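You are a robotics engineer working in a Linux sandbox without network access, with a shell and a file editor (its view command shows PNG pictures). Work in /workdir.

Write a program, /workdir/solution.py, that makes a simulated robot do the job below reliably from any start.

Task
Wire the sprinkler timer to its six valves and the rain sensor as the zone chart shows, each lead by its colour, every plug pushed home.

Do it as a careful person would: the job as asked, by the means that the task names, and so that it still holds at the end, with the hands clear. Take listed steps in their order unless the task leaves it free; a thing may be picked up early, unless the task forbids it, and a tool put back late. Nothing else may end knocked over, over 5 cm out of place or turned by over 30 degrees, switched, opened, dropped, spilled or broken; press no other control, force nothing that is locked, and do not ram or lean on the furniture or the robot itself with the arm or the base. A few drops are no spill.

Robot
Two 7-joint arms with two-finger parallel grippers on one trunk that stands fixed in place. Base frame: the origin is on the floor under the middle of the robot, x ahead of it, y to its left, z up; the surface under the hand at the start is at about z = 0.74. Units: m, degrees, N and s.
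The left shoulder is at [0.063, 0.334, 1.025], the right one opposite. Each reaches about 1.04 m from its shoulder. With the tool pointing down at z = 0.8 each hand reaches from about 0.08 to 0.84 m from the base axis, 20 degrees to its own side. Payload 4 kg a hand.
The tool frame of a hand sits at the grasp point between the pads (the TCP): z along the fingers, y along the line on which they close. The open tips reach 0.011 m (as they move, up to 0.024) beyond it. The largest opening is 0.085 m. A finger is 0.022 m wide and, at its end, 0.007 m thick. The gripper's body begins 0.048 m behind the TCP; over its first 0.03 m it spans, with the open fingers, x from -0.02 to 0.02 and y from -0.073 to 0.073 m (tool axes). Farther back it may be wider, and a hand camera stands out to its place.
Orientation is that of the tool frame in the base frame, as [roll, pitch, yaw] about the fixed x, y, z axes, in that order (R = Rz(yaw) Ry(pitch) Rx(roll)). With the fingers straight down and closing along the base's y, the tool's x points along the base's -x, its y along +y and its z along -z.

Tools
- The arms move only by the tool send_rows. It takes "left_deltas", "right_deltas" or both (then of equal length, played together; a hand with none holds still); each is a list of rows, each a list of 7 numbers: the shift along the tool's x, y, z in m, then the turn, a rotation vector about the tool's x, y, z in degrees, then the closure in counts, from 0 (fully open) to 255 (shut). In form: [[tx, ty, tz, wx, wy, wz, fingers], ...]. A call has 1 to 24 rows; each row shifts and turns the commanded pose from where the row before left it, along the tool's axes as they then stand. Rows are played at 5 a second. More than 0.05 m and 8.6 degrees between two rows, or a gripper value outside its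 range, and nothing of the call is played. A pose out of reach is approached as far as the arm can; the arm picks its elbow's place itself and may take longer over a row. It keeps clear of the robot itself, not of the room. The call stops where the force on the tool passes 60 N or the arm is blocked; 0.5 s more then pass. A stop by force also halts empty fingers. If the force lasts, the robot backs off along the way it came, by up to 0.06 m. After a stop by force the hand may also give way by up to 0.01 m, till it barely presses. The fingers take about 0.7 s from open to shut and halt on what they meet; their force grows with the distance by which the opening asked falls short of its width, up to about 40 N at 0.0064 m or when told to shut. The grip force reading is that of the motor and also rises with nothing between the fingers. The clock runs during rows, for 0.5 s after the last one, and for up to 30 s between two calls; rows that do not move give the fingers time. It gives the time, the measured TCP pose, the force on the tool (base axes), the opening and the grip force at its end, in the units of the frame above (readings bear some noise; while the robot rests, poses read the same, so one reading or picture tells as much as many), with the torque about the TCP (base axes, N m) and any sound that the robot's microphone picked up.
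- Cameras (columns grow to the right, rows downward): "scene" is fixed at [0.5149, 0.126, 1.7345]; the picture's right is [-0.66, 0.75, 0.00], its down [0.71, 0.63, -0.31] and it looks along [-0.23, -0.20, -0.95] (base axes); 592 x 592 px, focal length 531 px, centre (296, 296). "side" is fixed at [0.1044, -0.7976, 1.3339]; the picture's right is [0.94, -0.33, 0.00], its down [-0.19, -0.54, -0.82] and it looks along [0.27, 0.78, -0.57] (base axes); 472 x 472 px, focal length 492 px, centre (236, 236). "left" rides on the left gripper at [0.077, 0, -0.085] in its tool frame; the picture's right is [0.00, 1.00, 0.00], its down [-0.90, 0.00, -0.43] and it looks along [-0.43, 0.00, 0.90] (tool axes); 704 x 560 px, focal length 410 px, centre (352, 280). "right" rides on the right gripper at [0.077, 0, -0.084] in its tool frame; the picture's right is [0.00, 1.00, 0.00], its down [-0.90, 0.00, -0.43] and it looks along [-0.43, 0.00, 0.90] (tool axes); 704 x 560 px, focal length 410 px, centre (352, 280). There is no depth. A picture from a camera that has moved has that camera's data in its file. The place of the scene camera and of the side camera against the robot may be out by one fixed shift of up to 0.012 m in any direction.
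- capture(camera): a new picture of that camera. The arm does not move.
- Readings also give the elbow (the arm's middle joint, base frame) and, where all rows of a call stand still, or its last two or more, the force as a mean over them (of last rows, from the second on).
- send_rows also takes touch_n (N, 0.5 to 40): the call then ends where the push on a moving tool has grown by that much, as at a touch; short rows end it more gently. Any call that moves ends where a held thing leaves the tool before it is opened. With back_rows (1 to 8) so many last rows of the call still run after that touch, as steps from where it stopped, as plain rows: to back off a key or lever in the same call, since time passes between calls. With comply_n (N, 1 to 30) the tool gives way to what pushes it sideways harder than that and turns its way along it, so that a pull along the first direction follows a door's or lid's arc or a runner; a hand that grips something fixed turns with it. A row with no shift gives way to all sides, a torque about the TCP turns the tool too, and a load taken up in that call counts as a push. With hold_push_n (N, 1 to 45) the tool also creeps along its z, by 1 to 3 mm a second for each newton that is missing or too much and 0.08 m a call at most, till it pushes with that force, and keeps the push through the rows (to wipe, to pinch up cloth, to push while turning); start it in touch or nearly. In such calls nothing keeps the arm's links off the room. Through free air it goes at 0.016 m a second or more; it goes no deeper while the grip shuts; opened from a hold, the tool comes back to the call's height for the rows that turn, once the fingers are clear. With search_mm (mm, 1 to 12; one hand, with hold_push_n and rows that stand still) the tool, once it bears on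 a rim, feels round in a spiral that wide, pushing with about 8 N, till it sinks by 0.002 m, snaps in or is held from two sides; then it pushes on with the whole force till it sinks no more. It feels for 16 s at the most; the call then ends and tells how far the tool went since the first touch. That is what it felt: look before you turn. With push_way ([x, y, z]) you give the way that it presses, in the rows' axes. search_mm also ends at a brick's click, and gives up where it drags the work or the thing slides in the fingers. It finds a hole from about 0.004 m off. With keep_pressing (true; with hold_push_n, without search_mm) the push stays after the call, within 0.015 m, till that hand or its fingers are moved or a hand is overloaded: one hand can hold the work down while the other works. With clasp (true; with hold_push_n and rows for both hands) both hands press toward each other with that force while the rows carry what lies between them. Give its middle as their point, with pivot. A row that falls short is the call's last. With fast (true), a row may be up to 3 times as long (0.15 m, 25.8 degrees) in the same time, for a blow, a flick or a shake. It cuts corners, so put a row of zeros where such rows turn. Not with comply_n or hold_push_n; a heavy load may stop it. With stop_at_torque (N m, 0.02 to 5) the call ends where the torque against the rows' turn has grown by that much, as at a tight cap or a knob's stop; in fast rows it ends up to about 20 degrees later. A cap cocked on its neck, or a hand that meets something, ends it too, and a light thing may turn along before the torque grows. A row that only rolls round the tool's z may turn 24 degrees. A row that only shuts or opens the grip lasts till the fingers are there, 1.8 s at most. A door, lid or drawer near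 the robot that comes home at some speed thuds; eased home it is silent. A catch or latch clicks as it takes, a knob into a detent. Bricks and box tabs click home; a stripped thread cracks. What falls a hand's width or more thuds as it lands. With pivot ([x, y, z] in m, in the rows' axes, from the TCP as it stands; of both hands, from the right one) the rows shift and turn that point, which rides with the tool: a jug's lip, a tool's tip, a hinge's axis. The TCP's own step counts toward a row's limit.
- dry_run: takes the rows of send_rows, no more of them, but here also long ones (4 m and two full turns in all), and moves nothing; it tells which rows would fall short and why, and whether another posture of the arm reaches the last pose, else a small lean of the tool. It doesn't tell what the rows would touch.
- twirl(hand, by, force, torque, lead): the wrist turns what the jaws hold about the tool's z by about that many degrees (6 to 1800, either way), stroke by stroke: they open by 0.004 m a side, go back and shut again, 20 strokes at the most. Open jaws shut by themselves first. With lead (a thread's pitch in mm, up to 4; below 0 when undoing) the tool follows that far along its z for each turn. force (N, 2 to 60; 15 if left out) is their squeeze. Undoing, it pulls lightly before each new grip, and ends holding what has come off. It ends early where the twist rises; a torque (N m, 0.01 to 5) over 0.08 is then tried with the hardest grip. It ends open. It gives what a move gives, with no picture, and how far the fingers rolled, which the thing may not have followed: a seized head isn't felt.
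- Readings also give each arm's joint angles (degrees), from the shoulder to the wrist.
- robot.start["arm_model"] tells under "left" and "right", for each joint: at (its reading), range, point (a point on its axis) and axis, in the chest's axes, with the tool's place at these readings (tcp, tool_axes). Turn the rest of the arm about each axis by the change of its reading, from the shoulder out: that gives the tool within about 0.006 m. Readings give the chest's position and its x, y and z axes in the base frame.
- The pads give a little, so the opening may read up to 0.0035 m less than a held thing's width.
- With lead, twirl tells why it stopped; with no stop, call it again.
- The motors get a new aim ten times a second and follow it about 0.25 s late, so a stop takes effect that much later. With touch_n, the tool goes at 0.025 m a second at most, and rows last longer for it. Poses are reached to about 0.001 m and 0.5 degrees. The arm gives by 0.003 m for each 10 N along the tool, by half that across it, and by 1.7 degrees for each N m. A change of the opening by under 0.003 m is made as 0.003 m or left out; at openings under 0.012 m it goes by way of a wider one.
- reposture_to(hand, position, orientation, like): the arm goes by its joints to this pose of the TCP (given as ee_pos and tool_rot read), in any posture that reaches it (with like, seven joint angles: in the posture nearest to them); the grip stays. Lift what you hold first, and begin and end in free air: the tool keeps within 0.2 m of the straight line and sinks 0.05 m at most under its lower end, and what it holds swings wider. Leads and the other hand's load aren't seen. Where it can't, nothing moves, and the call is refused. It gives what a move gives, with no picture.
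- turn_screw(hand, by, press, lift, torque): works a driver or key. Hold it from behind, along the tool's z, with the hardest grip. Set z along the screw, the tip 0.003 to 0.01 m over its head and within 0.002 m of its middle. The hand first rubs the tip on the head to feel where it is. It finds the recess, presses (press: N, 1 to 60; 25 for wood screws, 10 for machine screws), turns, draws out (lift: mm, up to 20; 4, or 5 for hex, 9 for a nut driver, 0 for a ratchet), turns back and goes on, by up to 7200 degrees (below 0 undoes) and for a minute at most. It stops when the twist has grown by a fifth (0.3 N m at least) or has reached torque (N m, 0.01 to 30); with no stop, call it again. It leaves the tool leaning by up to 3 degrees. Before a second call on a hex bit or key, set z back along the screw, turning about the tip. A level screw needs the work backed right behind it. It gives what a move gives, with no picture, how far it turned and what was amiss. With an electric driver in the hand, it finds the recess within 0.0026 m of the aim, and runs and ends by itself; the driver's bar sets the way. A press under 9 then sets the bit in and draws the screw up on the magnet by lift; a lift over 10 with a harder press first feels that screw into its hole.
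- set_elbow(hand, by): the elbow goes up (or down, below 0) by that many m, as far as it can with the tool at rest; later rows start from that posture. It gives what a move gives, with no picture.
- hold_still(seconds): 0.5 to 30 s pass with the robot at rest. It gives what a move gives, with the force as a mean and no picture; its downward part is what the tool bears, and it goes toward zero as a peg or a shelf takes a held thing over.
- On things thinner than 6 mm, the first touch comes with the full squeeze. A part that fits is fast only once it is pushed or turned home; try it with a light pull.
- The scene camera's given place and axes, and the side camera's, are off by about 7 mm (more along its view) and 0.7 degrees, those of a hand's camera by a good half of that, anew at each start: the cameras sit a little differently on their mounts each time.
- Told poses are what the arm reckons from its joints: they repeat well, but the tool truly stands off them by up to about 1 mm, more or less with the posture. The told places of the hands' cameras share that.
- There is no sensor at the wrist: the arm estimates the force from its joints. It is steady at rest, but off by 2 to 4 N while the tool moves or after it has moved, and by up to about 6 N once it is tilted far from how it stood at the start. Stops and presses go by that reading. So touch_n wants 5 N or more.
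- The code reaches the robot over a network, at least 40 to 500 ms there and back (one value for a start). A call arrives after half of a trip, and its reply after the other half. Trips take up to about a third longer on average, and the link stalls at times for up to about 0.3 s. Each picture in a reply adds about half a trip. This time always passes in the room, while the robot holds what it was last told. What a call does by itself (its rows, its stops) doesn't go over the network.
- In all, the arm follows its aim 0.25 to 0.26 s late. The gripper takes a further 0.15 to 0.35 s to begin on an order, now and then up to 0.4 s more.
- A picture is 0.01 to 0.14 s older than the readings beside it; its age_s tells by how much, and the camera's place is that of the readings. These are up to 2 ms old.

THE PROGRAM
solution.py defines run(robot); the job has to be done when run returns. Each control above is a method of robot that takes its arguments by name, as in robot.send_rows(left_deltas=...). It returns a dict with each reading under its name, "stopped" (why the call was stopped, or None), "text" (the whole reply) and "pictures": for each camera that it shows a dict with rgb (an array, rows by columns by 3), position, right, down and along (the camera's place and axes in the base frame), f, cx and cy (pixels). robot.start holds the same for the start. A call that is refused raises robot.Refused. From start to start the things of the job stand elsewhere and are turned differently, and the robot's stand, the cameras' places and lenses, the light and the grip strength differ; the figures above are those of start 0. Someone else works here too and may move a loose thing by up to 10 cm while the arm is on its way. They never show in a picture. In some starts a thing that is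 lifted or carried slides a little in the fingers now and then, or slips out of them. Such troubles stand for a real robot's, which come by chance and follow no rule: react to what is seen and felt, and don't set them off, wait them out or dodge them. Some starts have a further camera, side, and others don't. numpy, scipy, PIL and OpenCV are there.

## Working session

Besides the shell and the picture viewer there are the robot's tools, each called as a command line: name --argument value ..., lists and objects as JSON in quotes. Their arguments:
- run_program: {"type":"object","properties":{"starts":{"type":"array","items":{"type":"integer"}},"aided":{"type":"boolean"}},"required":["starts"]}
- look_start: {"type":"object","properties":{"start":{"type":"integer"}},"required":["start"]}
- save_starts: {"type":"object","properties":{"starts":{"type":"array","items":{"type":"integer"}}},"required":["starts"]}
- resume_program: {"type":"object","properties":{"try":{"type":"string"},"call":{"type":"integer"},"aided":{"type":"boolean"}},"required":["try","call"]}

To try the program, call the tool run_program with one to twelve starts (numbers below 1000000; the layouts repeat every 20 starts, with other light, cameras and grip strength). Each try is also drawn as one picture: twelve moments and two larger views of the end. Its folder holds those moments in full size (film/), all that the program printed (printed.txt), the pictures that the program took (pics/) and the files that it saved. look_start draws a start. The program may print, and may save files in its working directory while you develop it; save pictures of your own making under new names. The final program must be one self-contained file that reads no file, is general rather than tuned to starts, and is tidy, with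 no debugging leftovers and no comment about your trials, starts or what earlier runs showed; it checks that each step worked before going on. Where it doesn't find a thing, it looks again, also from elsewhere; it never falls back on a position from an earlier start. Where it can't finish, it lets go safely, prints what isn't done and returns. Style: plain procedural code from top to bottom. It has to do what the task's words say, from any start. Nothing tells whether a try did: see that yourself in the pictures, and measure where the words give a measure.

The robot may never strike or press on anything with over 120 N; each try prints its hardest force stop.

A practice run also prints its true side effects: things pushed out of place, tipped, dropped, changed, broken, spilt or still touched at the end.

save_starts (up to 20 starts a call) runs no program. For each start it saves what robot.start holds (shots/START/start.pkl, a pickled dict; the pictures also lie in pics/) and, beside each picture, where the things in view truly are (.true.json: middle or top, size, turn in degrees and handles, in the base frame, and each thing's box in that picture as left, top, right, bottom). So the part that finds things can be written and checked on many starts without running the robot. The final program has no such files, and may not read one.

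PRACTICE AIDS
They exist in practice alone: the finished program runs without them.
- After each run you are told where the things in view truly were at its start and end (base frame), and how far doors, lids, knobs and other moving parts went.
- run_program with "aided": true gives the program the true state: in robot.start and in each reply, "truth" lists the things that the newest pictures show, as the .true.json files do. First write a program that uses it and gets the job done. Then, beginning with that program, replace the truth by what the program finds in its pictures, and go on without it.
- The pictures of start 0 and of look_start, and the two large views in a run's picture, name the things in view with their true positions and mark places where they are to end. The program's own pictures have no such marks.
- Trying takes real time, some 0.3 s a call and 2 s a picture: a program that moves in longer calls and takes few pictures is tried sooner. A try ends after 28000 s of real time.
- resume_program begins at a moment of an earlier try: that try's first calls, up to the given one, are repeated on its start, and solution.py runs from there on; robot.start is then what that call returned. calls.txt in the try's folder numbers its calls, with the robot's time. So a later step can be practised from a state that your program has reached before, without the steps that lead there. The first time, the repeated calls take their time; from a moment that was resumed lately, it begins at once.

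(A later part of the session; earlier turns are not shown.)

View /workdir/tmp/m.png

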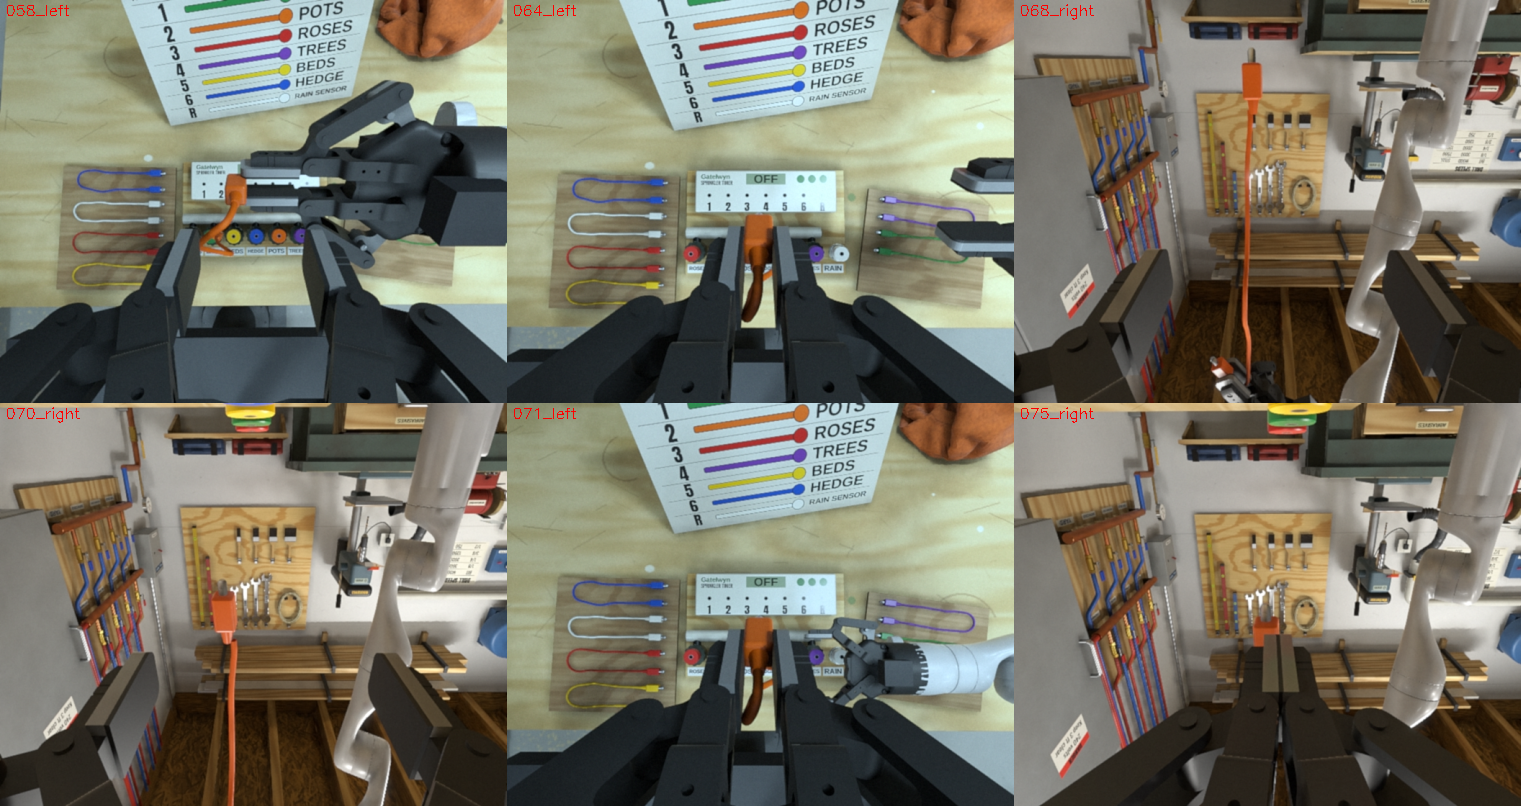

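View /workdir/runs/010_start10/film.png

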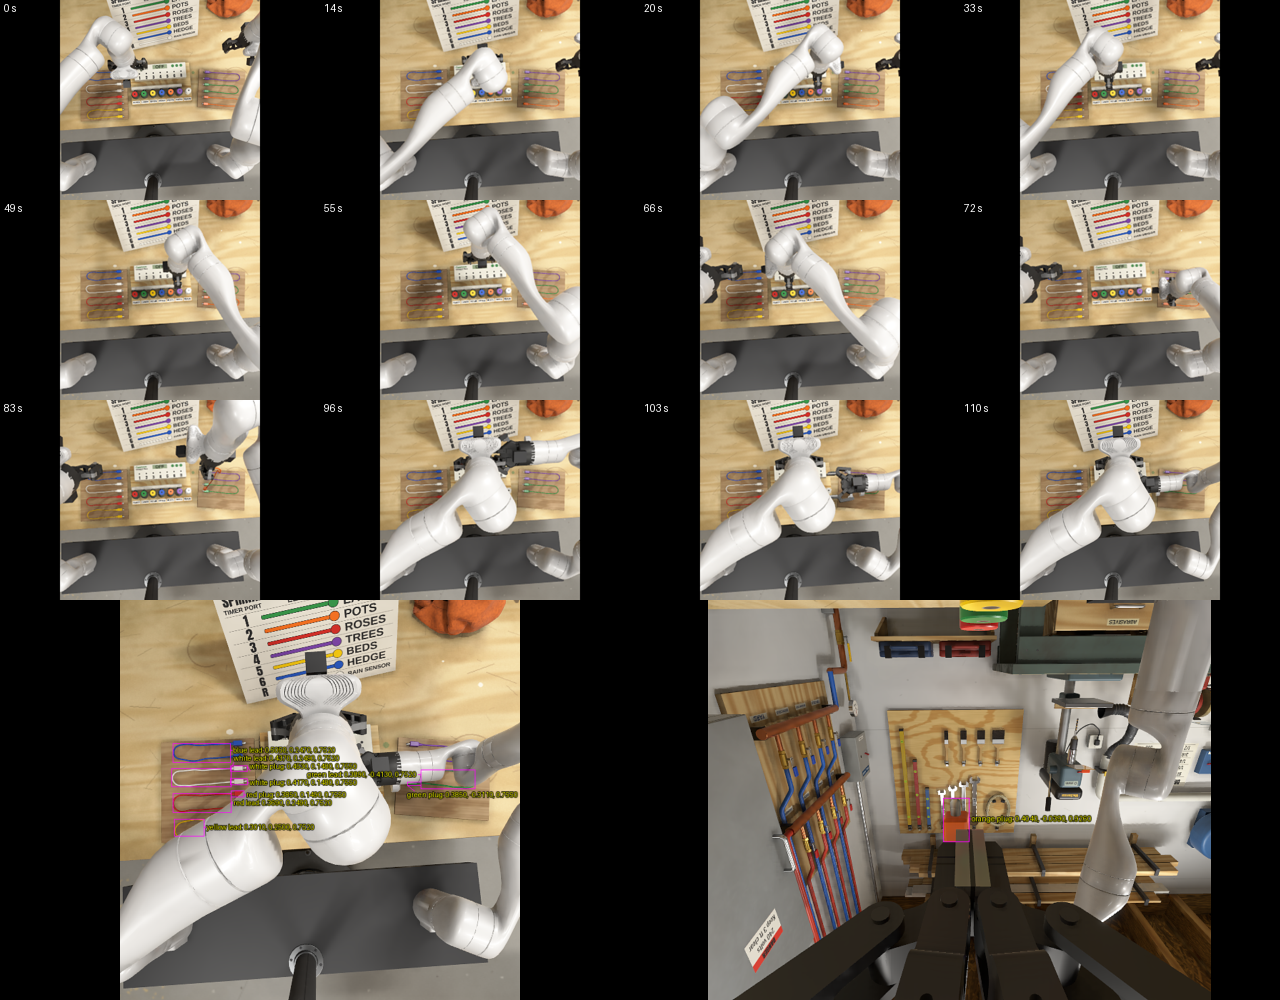

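```bash
cd /workdir && ls && ls src tmp runs && cat mk.sh && cat src/p0_head.py src/p1_arm.py src/p2_cam.py
```

```text
__pycache__
am0.py
e1.py
e2.py
e3.py
e4.py
e5.py
e6.py
geo.py
k1.py
k2.py
kin.py
kin2.py
lib0.py
mk.sh
mont.py
pics
runs
shots
solution.py
src
start0
tmp
runs:
002_start0
003_start0
004_start0
005_start0
006_start0
007_start0
008_start0
009_start0
009_start10
009_start17
009_start9
010_start0
010_start10

src:
dbg.py
p0_head.py
p1_arm.py
p2_cam.py
p3_board.py
p4_colour.py
p5_plug.py
t_full.py
t_survey.py

tmp:
a.png
b.png
common.py
m.png
m_left_0.png
m_left_12.png
m_left_18.png
m_left_6.png
m_right_0.png
m_right_12.png
m_right_18.png
m_right_6.png
m_scene_0.png
m_scene_12.png
m_scene_18.png
m_scene_6.png
t1.py
t2.py
t3.py
t4.py
#!/bin/bash
cd /workdir; cat src/p[0-9]*.py src/dbg.py "$@" > solution.py; python -m py_compile solution.py
"""Wire the sprinkler timer to its valves and the rain sensor, lead by lead."""
import cv2
import numpy as np
from scipy.ndimage import map_coordinates
from scipy.optimize import least_squares
from scipy.spatial.transform import Rotation

X, Y, Z = np.eye(3)
HANDS = ("left", "right")
SIDE = {"left": 1, "right": -1}
OTHER = {"left": "right", "right": "left"}

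WIDE, HALF_OPEN, NARROW, SHUT = 60, 120, 175, 255
WRIST = 0.31
CAMERA_PLACE, CAMERA_TILT = np.array([0.077, 0, -0.085]), 25.5

TABLE_Z = 0.74
PORT_PITCH, VALVE_PITCH, ROW_GAP = 0.036, 0.045, 0.108
PORT_HEIGHT, VALVE_HEIGHT = 0.050, 0.078

state = {}


def unit(v):
    return np.asarray(v, float) / np.linalg.norm(v)


def frame(z, x):
    """The rotation whose z axis is z and whose x axis lies nearest to x."""
    z = unit(z)
    x = unit(x - np.dot(x, z) * z)
    return np.column_stack([x, np.cross(z, x), z])


def turn(axis, degrees):
    return Rotation.from_rotvec(unit(axis) * np.radians(degrees)).as_matrix()


def heading(degrees):
    return turn(Z, degrees) @ X


# ---------------------------------------------------------------- arms

def arm_chain(hand, angles):
    """Tool place, tool axes, joint points and joint axes of an arm at these joint angles."""
    model = state["start"]["arm_model"][hand]
    chest = np.array(state["start"]["chest position"])
    rotation, shift, points, axes = np.eye(3), np.zeros(3), [], []
    for point, axis, change in zip(model["point"], model["axis"], angles - model["at"]):
        points.append(rotation @ (chest + point) + shift)
        axes.append(rotation @ unit(axis))
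        step = turn(axes[-1], change)
        rotation, shift = step @ rotation, step @ (shift - points[-1]) + points[-1]
    tool_axes = frame(model["tool_axes"][2], np.array(model["tool_axes"][0]))
    return rotation @ (chest + model["tcp"]) + shift, rotation @ tool_axes, np.array(points), np.array(axes)


def posture(hand, place, axes, swivel=0):
    """Joint angles with the elbow up for a tool pose, or None where it is out of comfortable reach."""
    model = state["start"]["arm_model"][hand]
    wrist = place - WRIST * axes[:, 2]
    outward = wrist - model["point"][1] - state["start"]["chest position"]
    if not 0.255 < np.linalg.norm(outward) < 0.72:
        return None
    angles = np.array([-SIDE[hand] * np.degrees(np.arctan2(outward[1], outward[0])), 30, swivel, 95, 0, 50, 0.0])
    for _ in range(80):
        now_place, now_axes, points, joint_axes = arm_chain(hand, angles)
        now_wrist = now_place - WRIST * now_axes[:, 2]
        error = np.append(wrist - now_wrist, 0.3 * Rotation.from_matrix(axes @ now_axes.T).as_rotvec())
        if np.linalg.norm(error) < 1e-3:
            break
        jacobian = np.vstack([np.cross(joint_axes, now_wrist - points).T, 0.3 * joint_axes.T])
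        jacobian[:, 2] = 0
        step = np.degrees(jacobian.T @ np.linalg.solve(jacobian @ jacobian.T + 1e-5 * np.eye(6), error))
        angles += step * min(1, 20 / np.abs(step).max())
    else:
        return None
    if abs(wrap(angles[4])) > 120:
        angles[4:] = angles[4] + 180, -angles[5], angles[6] + 180
    angles = wrap(angles)
    low, high = np.array(model["range"]).T
    return angles if np.all((angles > low + 2) & (angles < high - 2)) else None


def wrap(degrees):
    return (degrees + 180) % 360 - 180


def note(reply):
    state["reading"] = reply
    return reply


def pose(hand):
    reading = state["reading"]
    axes = Rotation.from_euler("xyz", reading[hand + "_tool_rot"], degrees=True).as_matrix()
    return np.array(reading[hand + "_ee_pos"], float), axes


def swing(robot, hand, place, axes):
    """Go to a pose by the joints, which also sets the elbow and the wrist right."""
    for swivel in (0, -25, 25, -50, 50):
        angles = posture(hand, place, axes, swivel)
        if angles is None:
            continue
        try:
            note(robot.reposture_to(hand=hand, position=place.tolist(), like=angles.tolist(),
                                    orientation=Rotation.from_matrix(axes).as_euler("xyz", degrees=True).tolist()))
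        except robot.Refused:
            continue
        return np.linalg.norm(pose(hand)[0] - place) < 0.01
    return False


def look(robot, hand):
    return as_view(robot.capture(camera=hand)["pictures"][hand], hand)


def viewpoint(target, distance, azimuth, tilt):
    """The tool pose whose camera looks at a target from this distance, azimuth and tilt off the vertical."""
    back = turn(heading(azimuth + 90), tilt) @ Z
    axes = frame(-back, heading(azimuth)) @ turn(Y, CAMERA_TILT)
    return target + distance * back - axes @ CAMERA_PLACE, axes


def look_at(robot, hand, target, distance, azimuth, tilt):
    """A picture of the target, with the hand leaning as far as the arm's reach asks; None if there is no way."""
    place, axes = viewpoint(target, distance, azimuth, tilt)
    shoulder = state["start"]["arm_model"][hand]["point"][1]
    for lean in (0, 8, -8, 16, -16, 24, -24, 32, -32):
        leaning = turn(np.cross(Z, shoulder - target), lean)
        if swing(robot, hand, target + leaning @ (place - target), leaning @ axes):
            note(robot.hold_still(seconds=0.5))
            return look(robot, hand)
    return None


def move(robot, goals, speed=0.15, **options):
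    """Take the hands in straight lines to their goals, {hand: (place, axes)}, starting and ending gently."""
    paths = {}
    for hand, (place, axes) in goals.items():
        now_place, now_axes = pose(hand)
        paths[hand] = now_axes, place - now_place, Rotation.from_matrix(now_axes.T @ axes).as_rotvec()
    steps = max(max(np.linalg.norm(shift) / (0.2 * speed), np.degrees(np.linalg.norm(twist)) / 5.3)
                for _, shift, twist in paths.values())
    done = (1 - np.cos(np.linspace(0, np.pi, int(steps) + 2))) / 2
    rows = {hand: [[*map(float, shift * share @ axes @ Rotation.from_rotvec(twist * before).as_matrix()),
                    *map(float, np.degrees(twist * share)), state["fingers"][hand]]
                   for before, share in zip(done, np.diff(done))]
            for hand, (axes, shift, twist) in paths.items()}
    for first in range(0, len(done) - 1, 24):
        reply = note(robot.send_rows(**{hand + "_deltas": rows[hand][first:first + 24] for hand in rows}, **options))
        if reply["stopped"]:
            return False
    return all(np.linalg.norm(pose(hand)[0] - goals[hand][0]) < 0.03 for hand in goals)


def move_exactly(robot, hand, place, axes, speed=0.15):
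    for _ in range(3):
        if not move(robot, {hand: (place, axes)}, speed):
            return False
        if np.linalg.norm(pose(hand)[0] - place) < 0.0009:
            break
    return np.linalg.norm(pose(hand)[0] - place) < 0.003


def set_fingers(robot, hand, closure):
    state["fingers"][hand] = closure
    note(robot.send_rows(**{hand + "_deltas": [[0, 0, 0, 0, 0, 0, closure]]}))


def has_plug(hand):
    return state["fingers"][hand] == SHUT and 0.011 < state["reading"][hand + "_width"] < 0.015


# ---------------------------------------------------------------- pictures

def as_view(picture, hand):
    axes = np.column_stack([picture["right"], picture["down"], picture["along"]])
    rgb = np.asarray(picture["rgb"], np.float32)
    return {"hand": hand, "rgb": rgb, "light": rgb.max(axis=2),
            "place": np.array(picture["position"], float), "axes": Rotation.from_matrix(axes).as_matrix(),
            "f": picture["f"], "centre": np.array([picture["cx"] - 0.5, picture["cy"] - 0.5])}


def camera_pose(view, mount=None):
    """Place and axes of a view's camera, corrected for the error of its mount."""
    mount = state["mount"][view["hand"]] if mount is None else mount
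    return view["place"] + view["axes"] @ mount[:3], view["axes"] @ Rotation.from_rotvec(mount[3:]).as_matrix()


def project(view, points, mount=None):
    place, axes = camera_pose(view, mount)
    local = (np.asarray(points) - place) @ axes
    return view["centre"] + view["f"] * local[..., :2] / np.maximum(local[..., 2:], 1e-3)


def sight(view, pixel):
    """The camera's place and the direction in which it sees a pixel."""
    place, axes = camera_pose(view)
    return place, unit(axes @ np.append((np.asarray(pixel) - view["centre"]) / view["f"], 1))


def level_grid(middle, half, step):
    """Points of a level square round a middle; the first index runs along x, the second along y."""
    ticks = np.arange(-round(half / step), round(half / step) + 1) * step
    return middle + ticks[:, None, None] * X + ticks[None, :, None] * Y


def sample(view, image, points):
    """An image of this view, read at the places where the points appear."""
    pixels = project(view, points).astype(np.float32)
    return cv2.remap(image, pixels[..., 0], pixels[..., 1], cv2.INTER_LINEAR)
```

```bash
cd /workdir && cat src/p3_board.py src/p4_colour.py src/p5_plug.py
```

```text
# ---------------------------------------------------------------- the board

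def socket_points(board):
    """The seven timer ports, then the seven valve sockets, each row from left to right."""
    x, y, z, yaw = board
    ahead, left = heading(yaw), heading(yaw + 90)
    steps = np.arange(3, -4, -1)[:, None]
    ports = ahead * ROW_GAP / 2 + steps * PORT_PITCH * left + PORT_HEIGHT * Z
    valves = -ahead * ROW_GAP / 2 + steps * VALVE_PITCH * left + VALVE_HEIGHT * Z
    return np.vstack([ports, valves]) + [x, y, z]


def hole_score(view, grid):
    """How much darker each grid point is than the darkest part of a small ring round it."""
    step = grid[1, 0, 0] - grid[0, 0, 0]
    light = cv2.GaussianBlur(sample(view, view["light"], grid), (0, 0), 0.0008 / step)
    reach = round(0.0055 / step)
    ring = np.zeros((2 * reach + 1,) * 2, np.uint8)
    cv2.circle(ring, (reach, reach), reach, 1)
    around = cv2.erode(light, ring)
    return np.maximum(around - light, 0) / (around + 30)


def find_board(view):
    """The board's rough place [x, y, z, yaw] from the pattern of its holes, or None."""
    place, ray = sight(view, view["centre"])
    middle = place + ray * (TABLE_Z - place[2]) / ray[2]
    maps = []
    for height in (PORT_HEIGHT, VALVE_HEIGHT):
        grid = level_grid(middle + height * Z, 0.36, 0.001)
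        score = np.minimum(hole_score(view, grid) / 0.3, 1)
        maps.append(cv2.GaussianBlur(cv2.dilate(score, np.ones((9, 9))), (0, 0), 2)[::2, ::2])
    best, board = 6.0, None
    for yaw in np.arange(-45, 46):
        shifts = np.round(socket_points([0, 0, 0, yaw])[:, :2] / 0.002).astype(int)
        total = sum(np.roll(maps[i // 7], -shift, axis=(0, 1)) for i, shift in enumerate(shifts))
        i, j = np.unravel_index(total.argmax(), total.shape)
        if total[i, j] > best:
            best, board = total[i, j], np.array([*grid[2 * i, 2 * j, :2], TABLE_Z, yaw])
    return board


def find_hole(view, guess, radius):
    """The pixel at which a socket's hole is seen near the guessed place, or None."""
    grid = level_grid(guess, radius + 0.007, 0.0005)
    score = hole_score(view, grid)
    score[np.linalg.norm(grid - guess, axis=2) > radius] = 0
    if score.max() < 0.15:
        return None
    peak = grid[np.unravel_index(score.argmax(), score.shape)]
    weight = np.maximum(score - score.max() / 2, 0) * (np.linalg.norm(grid - peak, axis=2) < 0.004)
    return project(view, (grid * weight[..., None]).sum(axis=(0, 1)) / weight.sum())


def fit_board(views, board):
    """Fit the board, both camera mounts and the small offset between the arms to the holes seen in the views."""
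    def unpack(values):
        mounts = {"left": values[:6], "right": values[6:12]}
        return mounts, {hand: board + np.append(values[12:15] + SIDE[hand] * values[16:], 100 * values[15])
                        for hand in HANDS}

    def misfit(values):
        mounts, boards = unpack(values)
        points = {hand: socket_points(boards[hand]) for hand in HANDS}
        errors = [project(view, points[view["hand"]][i], mounts[view["hand"]]) - pixel for view, i, pixel in seen]
        return np.concatenate(errors + [values[:12] / 0.008, values[16:] / 0.0005])

    values = np.zeros(19)
    for radius in (0.013, 0.006, 0.003):
        boards = unpack(values)[1]
        seen = [(view, i, find_hole(view, point, radius))
                for view in views for i, point in enumerate(socket_points(boards[view["hand"]]))]
        seen = [entry for entry in seen if entry[2] is not None]
        if min(sum(view["hand"] == hand for view, _, _ in seen) for hand in HANDS) < 20:
            return False
        values = least_squares(misfit, values, loss="soft_l1", f_scale=0.7, x_scale=0.001).x
        state["mount"], state["board"] = unpack(values)
    return np.median(np.abs(misfit(values))) < 1


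# ---------------------------------------------------------------- colours and the chart

def chroma(rgb, hand):
    """White-balanced colours as complex numbers: the angle is the hue, the length the saturation."""
    hue, saturation, _ = cv2.split(cv2.cvtColor(np.float32(rgb / state["white"][hand]), cv2.COLOR_RGB2HSV))
    return saturation * np.exp(1j * np.radians(hue))


def read_caps(views):
    """Balance each camera on the timer's white top, then take the colours of the seven valve caps."""
    ring = np.array([heading(angle) for angle in range(0, 360, 15)])
    tops, caps = {hand: [] for hand in HANDS}, []
    for view in views:
        points = socket_points(state["board"][view["hand"]])[:, None]
        tops[view["hand"]].extend(sample(view, view["rgb"], points[:7] + 0.006 * ring).reshape(-1, 3))
        caps.append(np.median(sample(view, view["rgb"], points[7:] + 0.009 * ring), axis=1))
    state["white"] = {}
    for hand in HANDS:
        top = np.array([rgb for rgb in tops[hand] if rgb.min() > 40])
        top = top[top.max(axis=1) <= max(248, np.percentile(top.max(axis=1), 10))]
        state["white"][hand] = 255 * np.median(top / top.max(axis=1, keepdims=True), axis=0)
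    colours = np.concatenate([chroma(cap[None], view["hand"]) for cap, view in zip(caps, views)])
    least_glare = np.take_along_axis(colours, np.argsort(np.abs(colours), axis=0)[len(views) // 2:], axis=0)
    colours = np.median(least_glare.real, axis=0) + 1j * np.median(least_glare.imag, axis=0)
    state["colours"] = np.where(np.abs(colours) < 0.2, 0, colours)


def is_white(valve):
    return state["colours"][valve] == 0


def likeness(view, valve):
    """For each pixel, from 0 to 1: is its colour nearer to this valve's cap than to other caps and the background?"""
    def distance(samples):
        return np.abs(palette[:, None] - np.ravel(samples)).min(axis=1)

    colours = chroma(cv2.GaussianBlur(view["rgb"], (0, 0), 0.7), view["hand"])
    index = np.int32(np.round(50 + 50 * colours.real) * 101 + np.round(50 + 50 * colours.imag))
    palette = (np.arange(-50, 51)[:, None] + 1j * np.arange(-50, 51)).ravel() / 50
    shades = np.outer(state["colours"], np.linspace(0.65, 1.15, 9))
    own = distance(shades[valve])
    lit = np.clip((view["light"] - 25) / 15, 0, 1)
    common = palette[(np.bincount(index[lit > 0], minlength=len(palette)) > 0.002 * index.size)
                     & (own > (0.2 if is_white(valve) else 0.06))]
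    rivals = distance(np.concatenate([np.delete(shades, valve, axis=0).ravel(), common]))
    if is_white(valve):
        lit = np.clip((view["light"] / np.percentile(view["light"], 75) - 0.6) / 0.2, 0, 1)
    return np.float32(np.clip(0.5 + (rivals - own) / 0.1, 0, 1)[index] * lit)


def find_bar(view, valve):
    """Middle and direction, in pixels, of the chart's bar in this valve's colour, or None."""
    mask = cv2.morphologyEx(np.uint8(likeness(view, valve) > 0.4), cv2.MORPH_OPEN, np.ones((4, 4)))
    board = state["board"][view["hand"]]
    bars = []
    for outline in cv2.findContours(mask, cv2.RETR_EXTERNAL, cv2.CHAIN_APPROX_NONE)[0]:
        middle, size, angle = cv2.minAreaRect(outline)
        place, ray = sight(view, middle)
        behind = (place + ray * (TABLE_Z - place[2]) / min(ray[2], -0.01) - board[:3]) @ heading(board[3])
        if max(size) > max(40, 3.5 * min(size)) and behind > ROW_GAP:
            bars.append((cv2.contourArea(outline), middle, angle + 90 * (size[1] > size[0])))
    return max(bars)[1:] if bars else None


def read_chart(view):
    """For the ports from left to right, the valve whose colour the chart shows in that row; None if unclear."""
    whites = [valve for valve in range(7) if is_white(valve)]
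    bars = {valve: find_bar(view, valve) for valve in range(7) if valve not in whites}
    if len(whites) > 1 or None in bars.values():
        return None
    angles = np.array([angle for _, angle in bars.values()])
    slant = np.angle(np.exp(2j * np.radians(angles)).sum()) / 2
    down = np.array([-np.sin(slant), np.cos(slant)])
    down *= -np.sign(down @ (Z @ view["axes"])[:2])
    order = sorted(bars, key=lambda valve: down @ bars[valve][0])
    gaps = np.diff([down @ bars[valve][0] for valve in order])
    gaps = gaps / np.median(gaps)
    wide = np.flatnonzero(gaps > 1.5)
    if np.abs(wrap(2 * (angles - np.degrees(slant)))).max() > 20 or np.abs(gaps - gaps.round().clip(1, 2)).max() > 0.3:
        return None
    if len(wide) > len(whites):
        return None
    white_row = wide[0] + 1 if len(wide) else len(order)
    return order[:white_row] + whites + order[white_row:]


# ---------------------------------------------------------------- finding plugs

def plug_pattern():
    """Points of a plug's outline as (along the pin, across, weight): inside counts for, outside against."""
    inside = [(a, b) for a in (-10, -6, -2, 2, 6, 10) for b in (-4.5, 0, 4.5)]
    inside += [(a, 0) for a in (-15, -19, -23, -27, -31)]
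    outside = [(a, b) for a in (-9, -3, 3, 9) for b in (-11, 11)]
    outside += [(a, b) for a in (-26, -21, -17, 17, 21) for b in (-6.5, 6.5)] + [(28, -2), (28, 2)]
    return np.array([(a / 1000, b / 1000, 1 / len(inside)) for a, b in inside]
                    + [(a / 1000, b / 1000, -1 / len(outside)) for a, b in outside])


def match_at(view, points):
    return map_coordinates(view["match"], np.moveaxis(project(view, points), -1, 0)[::-1], order=1)


def plug_score(view, centres, pin):
    """For each centre, up to 1, how well a plug there with its pin along this direction fits the view."""
    along, across, weight = plug_pattern().T
    sideways = np.cross(pin, centres - view["place"])
    sideways /= np.linalg.norm(sideways, axis=1, keepdims=True)
    points = centres[:, None] + along[:, None] * pin + across[:, None] * sideways[:, None]
    return match_at(view, points) @ weight


def mark_colour(view, valve, distance):
    """Store with the view how well each pixel matches a lead's colour, blurred by 1 mm at this distance."""
    view["match"] = cv2.GaussianBlur(likeness(view, valve), (0, 0), 0.001 * view["f"] / distance)
    return view


def box_grid(middle, half, step):
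    ticks = [np.arange(-round(reach / step), round(reach / step) + 1) * step for reach in half]
    return middle + np.stack(np.meshgrid(*ticks, indexing="ij"), axis=-1).reshape(-1, 3)


def best_plug(views, centres, pins):
    """Score, centre and pin direction of the candidate that fits all the views best."""
    for view in views:
        centres = centres[match_at(view, centres) > 0.5]
    if not len(centres):
        return 0, None, None
    scores = np.array([np.mean([plug_score(view, centres, pin) for view in views], axis=0) for pin in pins])
    i, j = np.unravel_index(scores.argmax(), scores.shape)
    return scores[i, j], centres[j], pins[i]


def cable_score(view, centre, pin):
    """Up to 1, how well a thin line of the lead's colour runs on from the back of a lying plug."""
    best = 0
    for bend in range(-12, 13):
        ways = np.array([turn(Z, bend * step) @ -pin for step in range(12)])
        line = centre - 0.022 * pin - 0.003 * Z + np.cumsum(0.004 * ways, axis=0)
        beside = 0.006 * np.cross(Z, ways)
        flanks = np.maximum(match_at(view, line + beside), match_at(view, line - beside))
        best = max(best, np.mean(match_at(view, line) - flanks))
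    return best


def lying_plugs(view, middle, half):
    """The plugs that lie within a square in this view, best first, as (score, centre, pin direction)."""
    centres = box_grid(middle, (half, half, 0), 0.002)
    for step in (X, -X, Y, -Y):
        centres = centres[match_at(view, centres + 0.003 * step) > 0.5]
    if not len(centres):
        return []
    pins = np.array([heading(angle) for angle in range(0, 360, 10)])
    scores = np.array([plug_score(view, centres, pin) for pin in pins])
    found = []
    while scores.max() > 0.55 and len(found) < 12:
        i, j = np.unravel_index(scores.argmax(), scores.shape)
        near = np.linalg.norm(centres - centres[j], axis=1) < 0.014
        options = []
        for pin in (pins[i], -pins[i]):
            score, centre, pin = best_plug([view], box_grid(centres[j], (0.004, 0.004, 0), 0.001),
                                           [turn(Z, angle) @ pin for angle in range(-12, 13, 3)])
            options.append(((2 * score + cable_score(view, centre, pin)) / 3, centre, pin))
        found.append(max(options, key=lambda option: option[0]))
        scores[:, near] = 0
    return sorted([plug for plug in found if plug[0] > 0.6], key=lambda plug: -plug[0])[:2]
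```

```bash
cd /workdir && cat src/t_full.py src/dbg.py tmp/common.py; cat kin.py | head -150
```

```text
def front_grip(centre, pin, approach):
    return centre + 0.014 * pin - 0.0185 * approach, frame(approach, pin)


def rear_grip(centre, pin, camera_side):
    return centre - 0.0225 * pin, frame(pin, camera_side)


def shifted(tool_pose, shift):
    return tool_pose[0] + shift, tool_pose[1]


def survey(robot):
    swing(robot,'right',np.array([0.42,-0.42,1.05]),frame(-Z,X))
    v=look_at(robot,'left',np.array([0.43,-0.04,0.80]),0.42,180,25)
    b=find_board(v); print('BOARD',b)
    c=np.array([b[0],b[1],0.80])
    chart=look_at(robot,'left',c+0.26*X+0.05*Z,0.42,180,50)
    vs=[v]+[look_at(robot,'left',c,0.31,az,25) for az in (-90,0,90)]
    swing(robot,'left',np.array([0.42,0.36,1.10]),frame(-Z,X))
    vs+=[look_at(robot,'right',c,0.31,az,25) for az in (-90,0,90)]
    print(fit_board(vs+[chart],b),state['board'],state['mount'])
    read_caps(vs)
    state['chart']=read_chart(chart); print(state['chart'])


def pick(robot,A,valve):
    s=SIDE[A]; b=state['board'][A]
    swing(robot,A,np.array([b[0],b[1]+0.20*s,1.0]),frame(-Z,-s*Y))
    set_fingers(robot,A,NARROW)
    v=mark_colour(look(robot,A),valve,0.35)
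    plugs=lying_plugs(v,np.array([b[0],b[1]+0.33*s,b[2]+0.0155]),0.22); print('PLUGS',plugs)
    _,c,a=max(plugs,key=lambda p:p[1][0]*(1 if p[1][0]<0.45 else -1))
    move(robot,{A:shifted(front_grip(c,a,-Z),0.09*Z)})
    v2=mark_colour(look(robot,A),valve,0.2)
    sc,c2,a2=lying_plugs(v2,c,0.012)[0]; print('NEAR',sc,c2,a2,(c2-c)*1000)
    g=front_grip(c2,a2,-Z)
    move_exactly(robot,A,*shifted(g,0.018*Z))
    move(robot,{A:shifted(g,-0.004*Z)},0.02,touch_n=6)
    print('TOUCH',(pose(A)[0]-g[0])*1000)
    move(robot,{A:shifted(pose(A),0.003*Z)},0.02)
    set_fingers(robot,A,SHUT)
    move(robot,{A:shifted(pose(A),0.32*Z-0.02*a2)},0.12)
    move(robot,{A:(np.array([0.40,0.2*s,1.21]),pose(A)[1])},0.12)
    return has_plug(A)


def handover(robot,A,B,c,a):
    s=SIDE[A]
    g=rear_grip(c,a,X)
    state['fingers'][B]=HALF_OPEN
    move_exactly(robot,B,*shifted(g,-0.06*a))
    look(robot,B)
    move_exactly(robot,B,*g,speed=0.06)
    set_fingers(robot,B,SHUT); print('   forceA',state['reading'][A+'_contact_force'])
    set_fingers(robot,A,NARROW)
    move(robot,{A:shifted(pose(A),0.11*s*Y+0.02*a)},0.12)
    look(robot,B)
    return has_plug(B)


def catch(robot,A,B,valve,top):
    s=SIDE[A]
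    guess=top+[-0.05,0,-0.29]
    g=front_grip(guess,-Z,-s*Y)
    state['fingers'][A]=0
    move(robot,{A:shifted(g,0.11*s*Y+0.07*Z)})
    note(robot.hold_still(seconds=1))
    v1=mark_colour(look(robot,A),valve,0.2)
    move(robot,{A:shifted(g,0.06*s*Y)},0.1)
    v2=mark_colour(look(robot,A),valve,0.18)
    look(robot,B)
    pins=[unit([i,0,-1]) for i in (-0.15,-0.07,0,0.07,0.15)]
    sc,c,a=best_plug([v1,v2],box_grid(guess,(0.04,0.04,0.03),0.002),pins)
    print('DANGLE',sc,c,a,None if c is None else (c-top))
    if sc<0.6: c=top+state.get('hang',guess-top)
    else: state['hang']=(c-top)*[1,0,1]
    g=front_grip(c,-Z,-s*Y)
    state['fingers'][A]=WIDE
    move_exactly(robot,A,*g,speed=0.08)
    set_fingers(robot,A,SHUT)
    look(robot,A)
    return has_plug(A)


def insert(robot,B,socket,ahead):
    g=rear_grip(socket+0.012*Z,-Z,ahead)
    look(robot,B)
    move_exactly(robot,B,*shifted(g,0.014*Z),speed=0.08)
    r=note(robot.send_rows(**{B+'_deltas':[[0,0,0,0,0,0,SHUT]]*3},hold_push_n=35,search_mm=5))
    print('SEAT',(pose(B)[0]-g[0])*1000,'snap' in r['text'])
    look(robot,B)
    set_fingers(robot,B,NARROW)
    move(robot,{B:shifted(pose(B),0.03*Z)},0.06)
    move(robot,{B:shifted(pose(B),0.12*Z)},0.12)
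    return 'snap' in r['text']


def wire(robot,A,valve,hook):
    B=OTHER[A]; s=SIDE[A]
    state['colour']=['red','green','yellow','blue','orange','purple','white'][valve]
    print('==== LEAD',state['colour'])
    P=socket_points(state['board'][B]); port=P[state['chart'].index(valve)]; sock=P[7+valve]
    ahead=heading(state['board'][B][3])
    H=np.array([0.43,0.06*s,1.22]); a=turn(Y,-30)@-Z
    swing(robot,B,*shifted(rear_grip(H,a,X),-0.22*s*Y-0.05*a))
    if not pick(robot,A,valve): return False
    if not swing(robot,A,*front_grip(H,a,-s*Y)): return False
    if not handover(robot,A,B,H,a): return False
    if not catch(robot,A,B,valve,H): return False
    a2=turn(Y,-30)@-Z if hook else -Z
    W=np.array([port[0]-0.09,port[1]+0.12*s,1.0])
    move(robot,{B:rear_grip(port+0.12*Z,-Z,ahead),A:front_grip(W,-Z,-s*Y)},0.1)
    if not insert(robot,B,port,ahead): return False
    H2=np.array([port[0]-(0.0 if hook else 0.09),port[1]+0.02*s,0.98])
    move(robot,{B:shifted(rear_grip(H2,a2,X),-0.08*a2-0.04*s*Y+0.03*Z)})
    move_exactly(robot,A,*front_grip(H2,a2,-s*Y),speed=0.08)
    if not handover(robot,A,B,H2,a2): return False
    move(robot,{A:shifted(pose(A),0.1*s*Y+0.08*Z)})
    move(robot,{B:rear_grip(sock+0.10*Z,-Z,ahead)},0.08)
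    ok=insert(robot,B,sock,ahead)
    move(robot,{B:(np.array([port[0]-0.02,state['board'][B][1],1.05]),pose(B)[1])})
    look(robot,B)
    if 'side' in state['start']['pictures']: robot.capture(camera='side')
    return ok


def run(robot):
    robot=Spy(robot)
    state.update(start=robot.start, reading=robot.start, mount={h:np.zeros(6) for h in HANDS},fingers={h:0 for h in HANDS})
    hook=robot.start['left_ee_pos'][0]>0.42
    print('HOOK',hook)
    survey(robot)
    for A,valve in (('right',4),('right',1),('right',5),('left',3),('left',2),('left',6),('left',0)):
        if not wire(robot,A,valve,hook): print('FAILED'); break

np.set_printoptions(precision=4, suppress=True, linewidth=200)
class Spy:
    def __init__(self, robot):
        self.robot, self.start, self.Refused, self.n = robot, robot.start, robot.Refused, 0
    def __getattr__(self, name):
        def call(**kw):
            try:
                r = getattr(self.robot, name)(**kw)
            except self.Refused as e:
                print('   REFUSED', name, str(e)[:200], {k: np.round(v, 2) if k != 'hand' else v for k, v in kw.items() if 'deltas' not in k}); raise
            self.n += 1
            if name == 'capture':
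                print(f'  #{self.n} capture', kw['camera'])
                if 'truth' in r and state.get('colour'):
                    print('        T', [(t['centre'], t.get('tilt')) for t in r['truth'] if t['name'] == state['colour'] + ' plug'])
                return r
            hs = [kw['hand']] if 'hand' in kw else [h for h in HANDS if h + '_deltas' in kw]
            ex = [l[:140] for l in r['text'].split('\n') if not l.startswith(('left_', 'right_', 'chest', 'time_s')) and 'joints allow' not in l]
            for h in hs:
                print(f'  #{self.n} {r["time_s"]} {name[:4]} {h[0]}', r[h + '_ee_pos'], [round(v) for v in r[h + '_tool_rot']], 'F', r[h + '_contact_force'], 'w', r[h + '_width'], 'q', [round(v) for v in r[h + '_joint angles']], ex or '')
            return r
        return call

import pickle,time,glob,json,sys,os
for f in sorted(glob.glob('/workdir/src/p[0-9]*.py'))+['/workdir/src/dbg.py']: exec(open(f).read())
def loadv(f):
    c=json.load(open(f[:-4]+'.json')); c['rgb']=cv2.imread(f)[:,:,::-1].copy()
    v=as_view(c,os.path.basename(f)[4:-4]); v['file']=f; return v
def pics(run): return [f for f in sorted(glob.glob(f'/workdir/runs/{run}/pics/*.png')) if '/000_' not in f]
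def bgr(v): return v['rgb'][:,:,::-1].astype(np.uint8).copy()
def reset(k=0):
    state['mount']={h:np.zeros(6) for h in HANDS+('scene','side')}
    state['start']=pickle.load(open(f'/workdir/shots/{k%20}/start.pkl','rb'))
def tile(ims,cols,sc=1.0,out='/workdir/tmp/m.png'):
    ims=[cv2.resize(i,None,fx=sc,fy=sc,interpolation=cv2.INTER_AREA if sc<1 else cv2.INTER_CUBIC) for i in ims]
    ims=[np.dstack([i]*3) if i.ndim==2 else i for i in ims]
    H=max(i.shape[0] for i in ims);W=max(i.shape[1] for i in ims)
    M=np.zeros(((len(ims)+cols-1)//cols*H,cols*W,3),np.uint8)
    for k,i in enumerate(ims): M[k//cols*H:k//cols*H+i.shape[0],k%cols*W:k%cols*W+i.shape[1]]=i
    cv2.imwrite(out,M)
import pickle, json, numpy as np
from lib0 import *
from scipy.optimize import least_squares
def rodr(a,t):
    K=np.array([[0,-a[2],a[1]],[a[2],0,-a[0]],[-a[1],a[0],0]]); return np.eye(3)+np.sin(t)*K+(1-np.cos(t))*K@K
def model(start,h):
    m=start['arm_model'][h]; c=np.array(start['chest position'])
    ax=np.array(m['axis']); ax/=np.linalg.norm(ax,axis=1)[:,None]
    return dict(at=np.radians(m['at']),lo=np.radians(np.array(m['range'])[:,0]),hi=np.radians(np.array(m['range'])[:,1]),pt=np.array(m['point'])+c,ax=ax,tcp=np.array(m['tcp'])+c,R=Rot.from_matrix(np.array(m['tool_axes']).T).as_matrix())
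def fk(m,q):
    R=np.eye(3);t=np.zeros(3);P=[];A=[]
    for i in range(7):
        p=R@m['pt'][i]+t;a=R@m['ax'][i];P.append(p);A.append(a)
        Q=rodr(a,q[i]-m['at'][i]);R=Q@R;t=Q@(t-p)+p
    return R@m['tcp']+t,R@m['R'],np.array(P),np.array(A)
def ik(m,q,p,R,it=60,margin=np.radians(4),pull=0.0):
    q=q.copy();lo=m['lo']+margin;hi=m['hi']-margin
    for k in range(it):
        pp,RR,P,A=fk(m,q)
        e=np.r_[p-pp,0.3*Rot.from_matrix(R@RR.T).as_rotvec()]
        if np.linalg.norm(e)<2e-4: break
        J=np.vstack([np.cross(A,pp-P).T,0.3*A.T])
        free=np.ones(7,bool)
        for _ in range(3):
            Jf=J*free
            dq=Jf.T@np.linalg.solve(Jf@Jf.T+1e-4*np.eye(6),e)
            bad=free&(((q>=hi-1e-6)&(dq>0))|((q<=lo+1e-6)&(dq<0)))
            if not bad.any(): break
            free&=~bad
        q=np.clip(q+dq*min(1,0.2/max(1e-9,np.abs(dq).max())),lo,hi)
    return q,np.linalg.norm(e)
def track(m,q,p1,R1,n=12):
    p0,R0,_,_=fk(m,q); rv=Rot.from_matrix(R0.T@R1).as_rotvec(); worst=0
    for i in range(1,n+1):
        q,e=ik(m,q,p0+(p1-p0)*i/n,R0@Rot.from_rotvec(rv*i/n).as_matrix()); worst=max(worst,e)
    return q,e,worst
```

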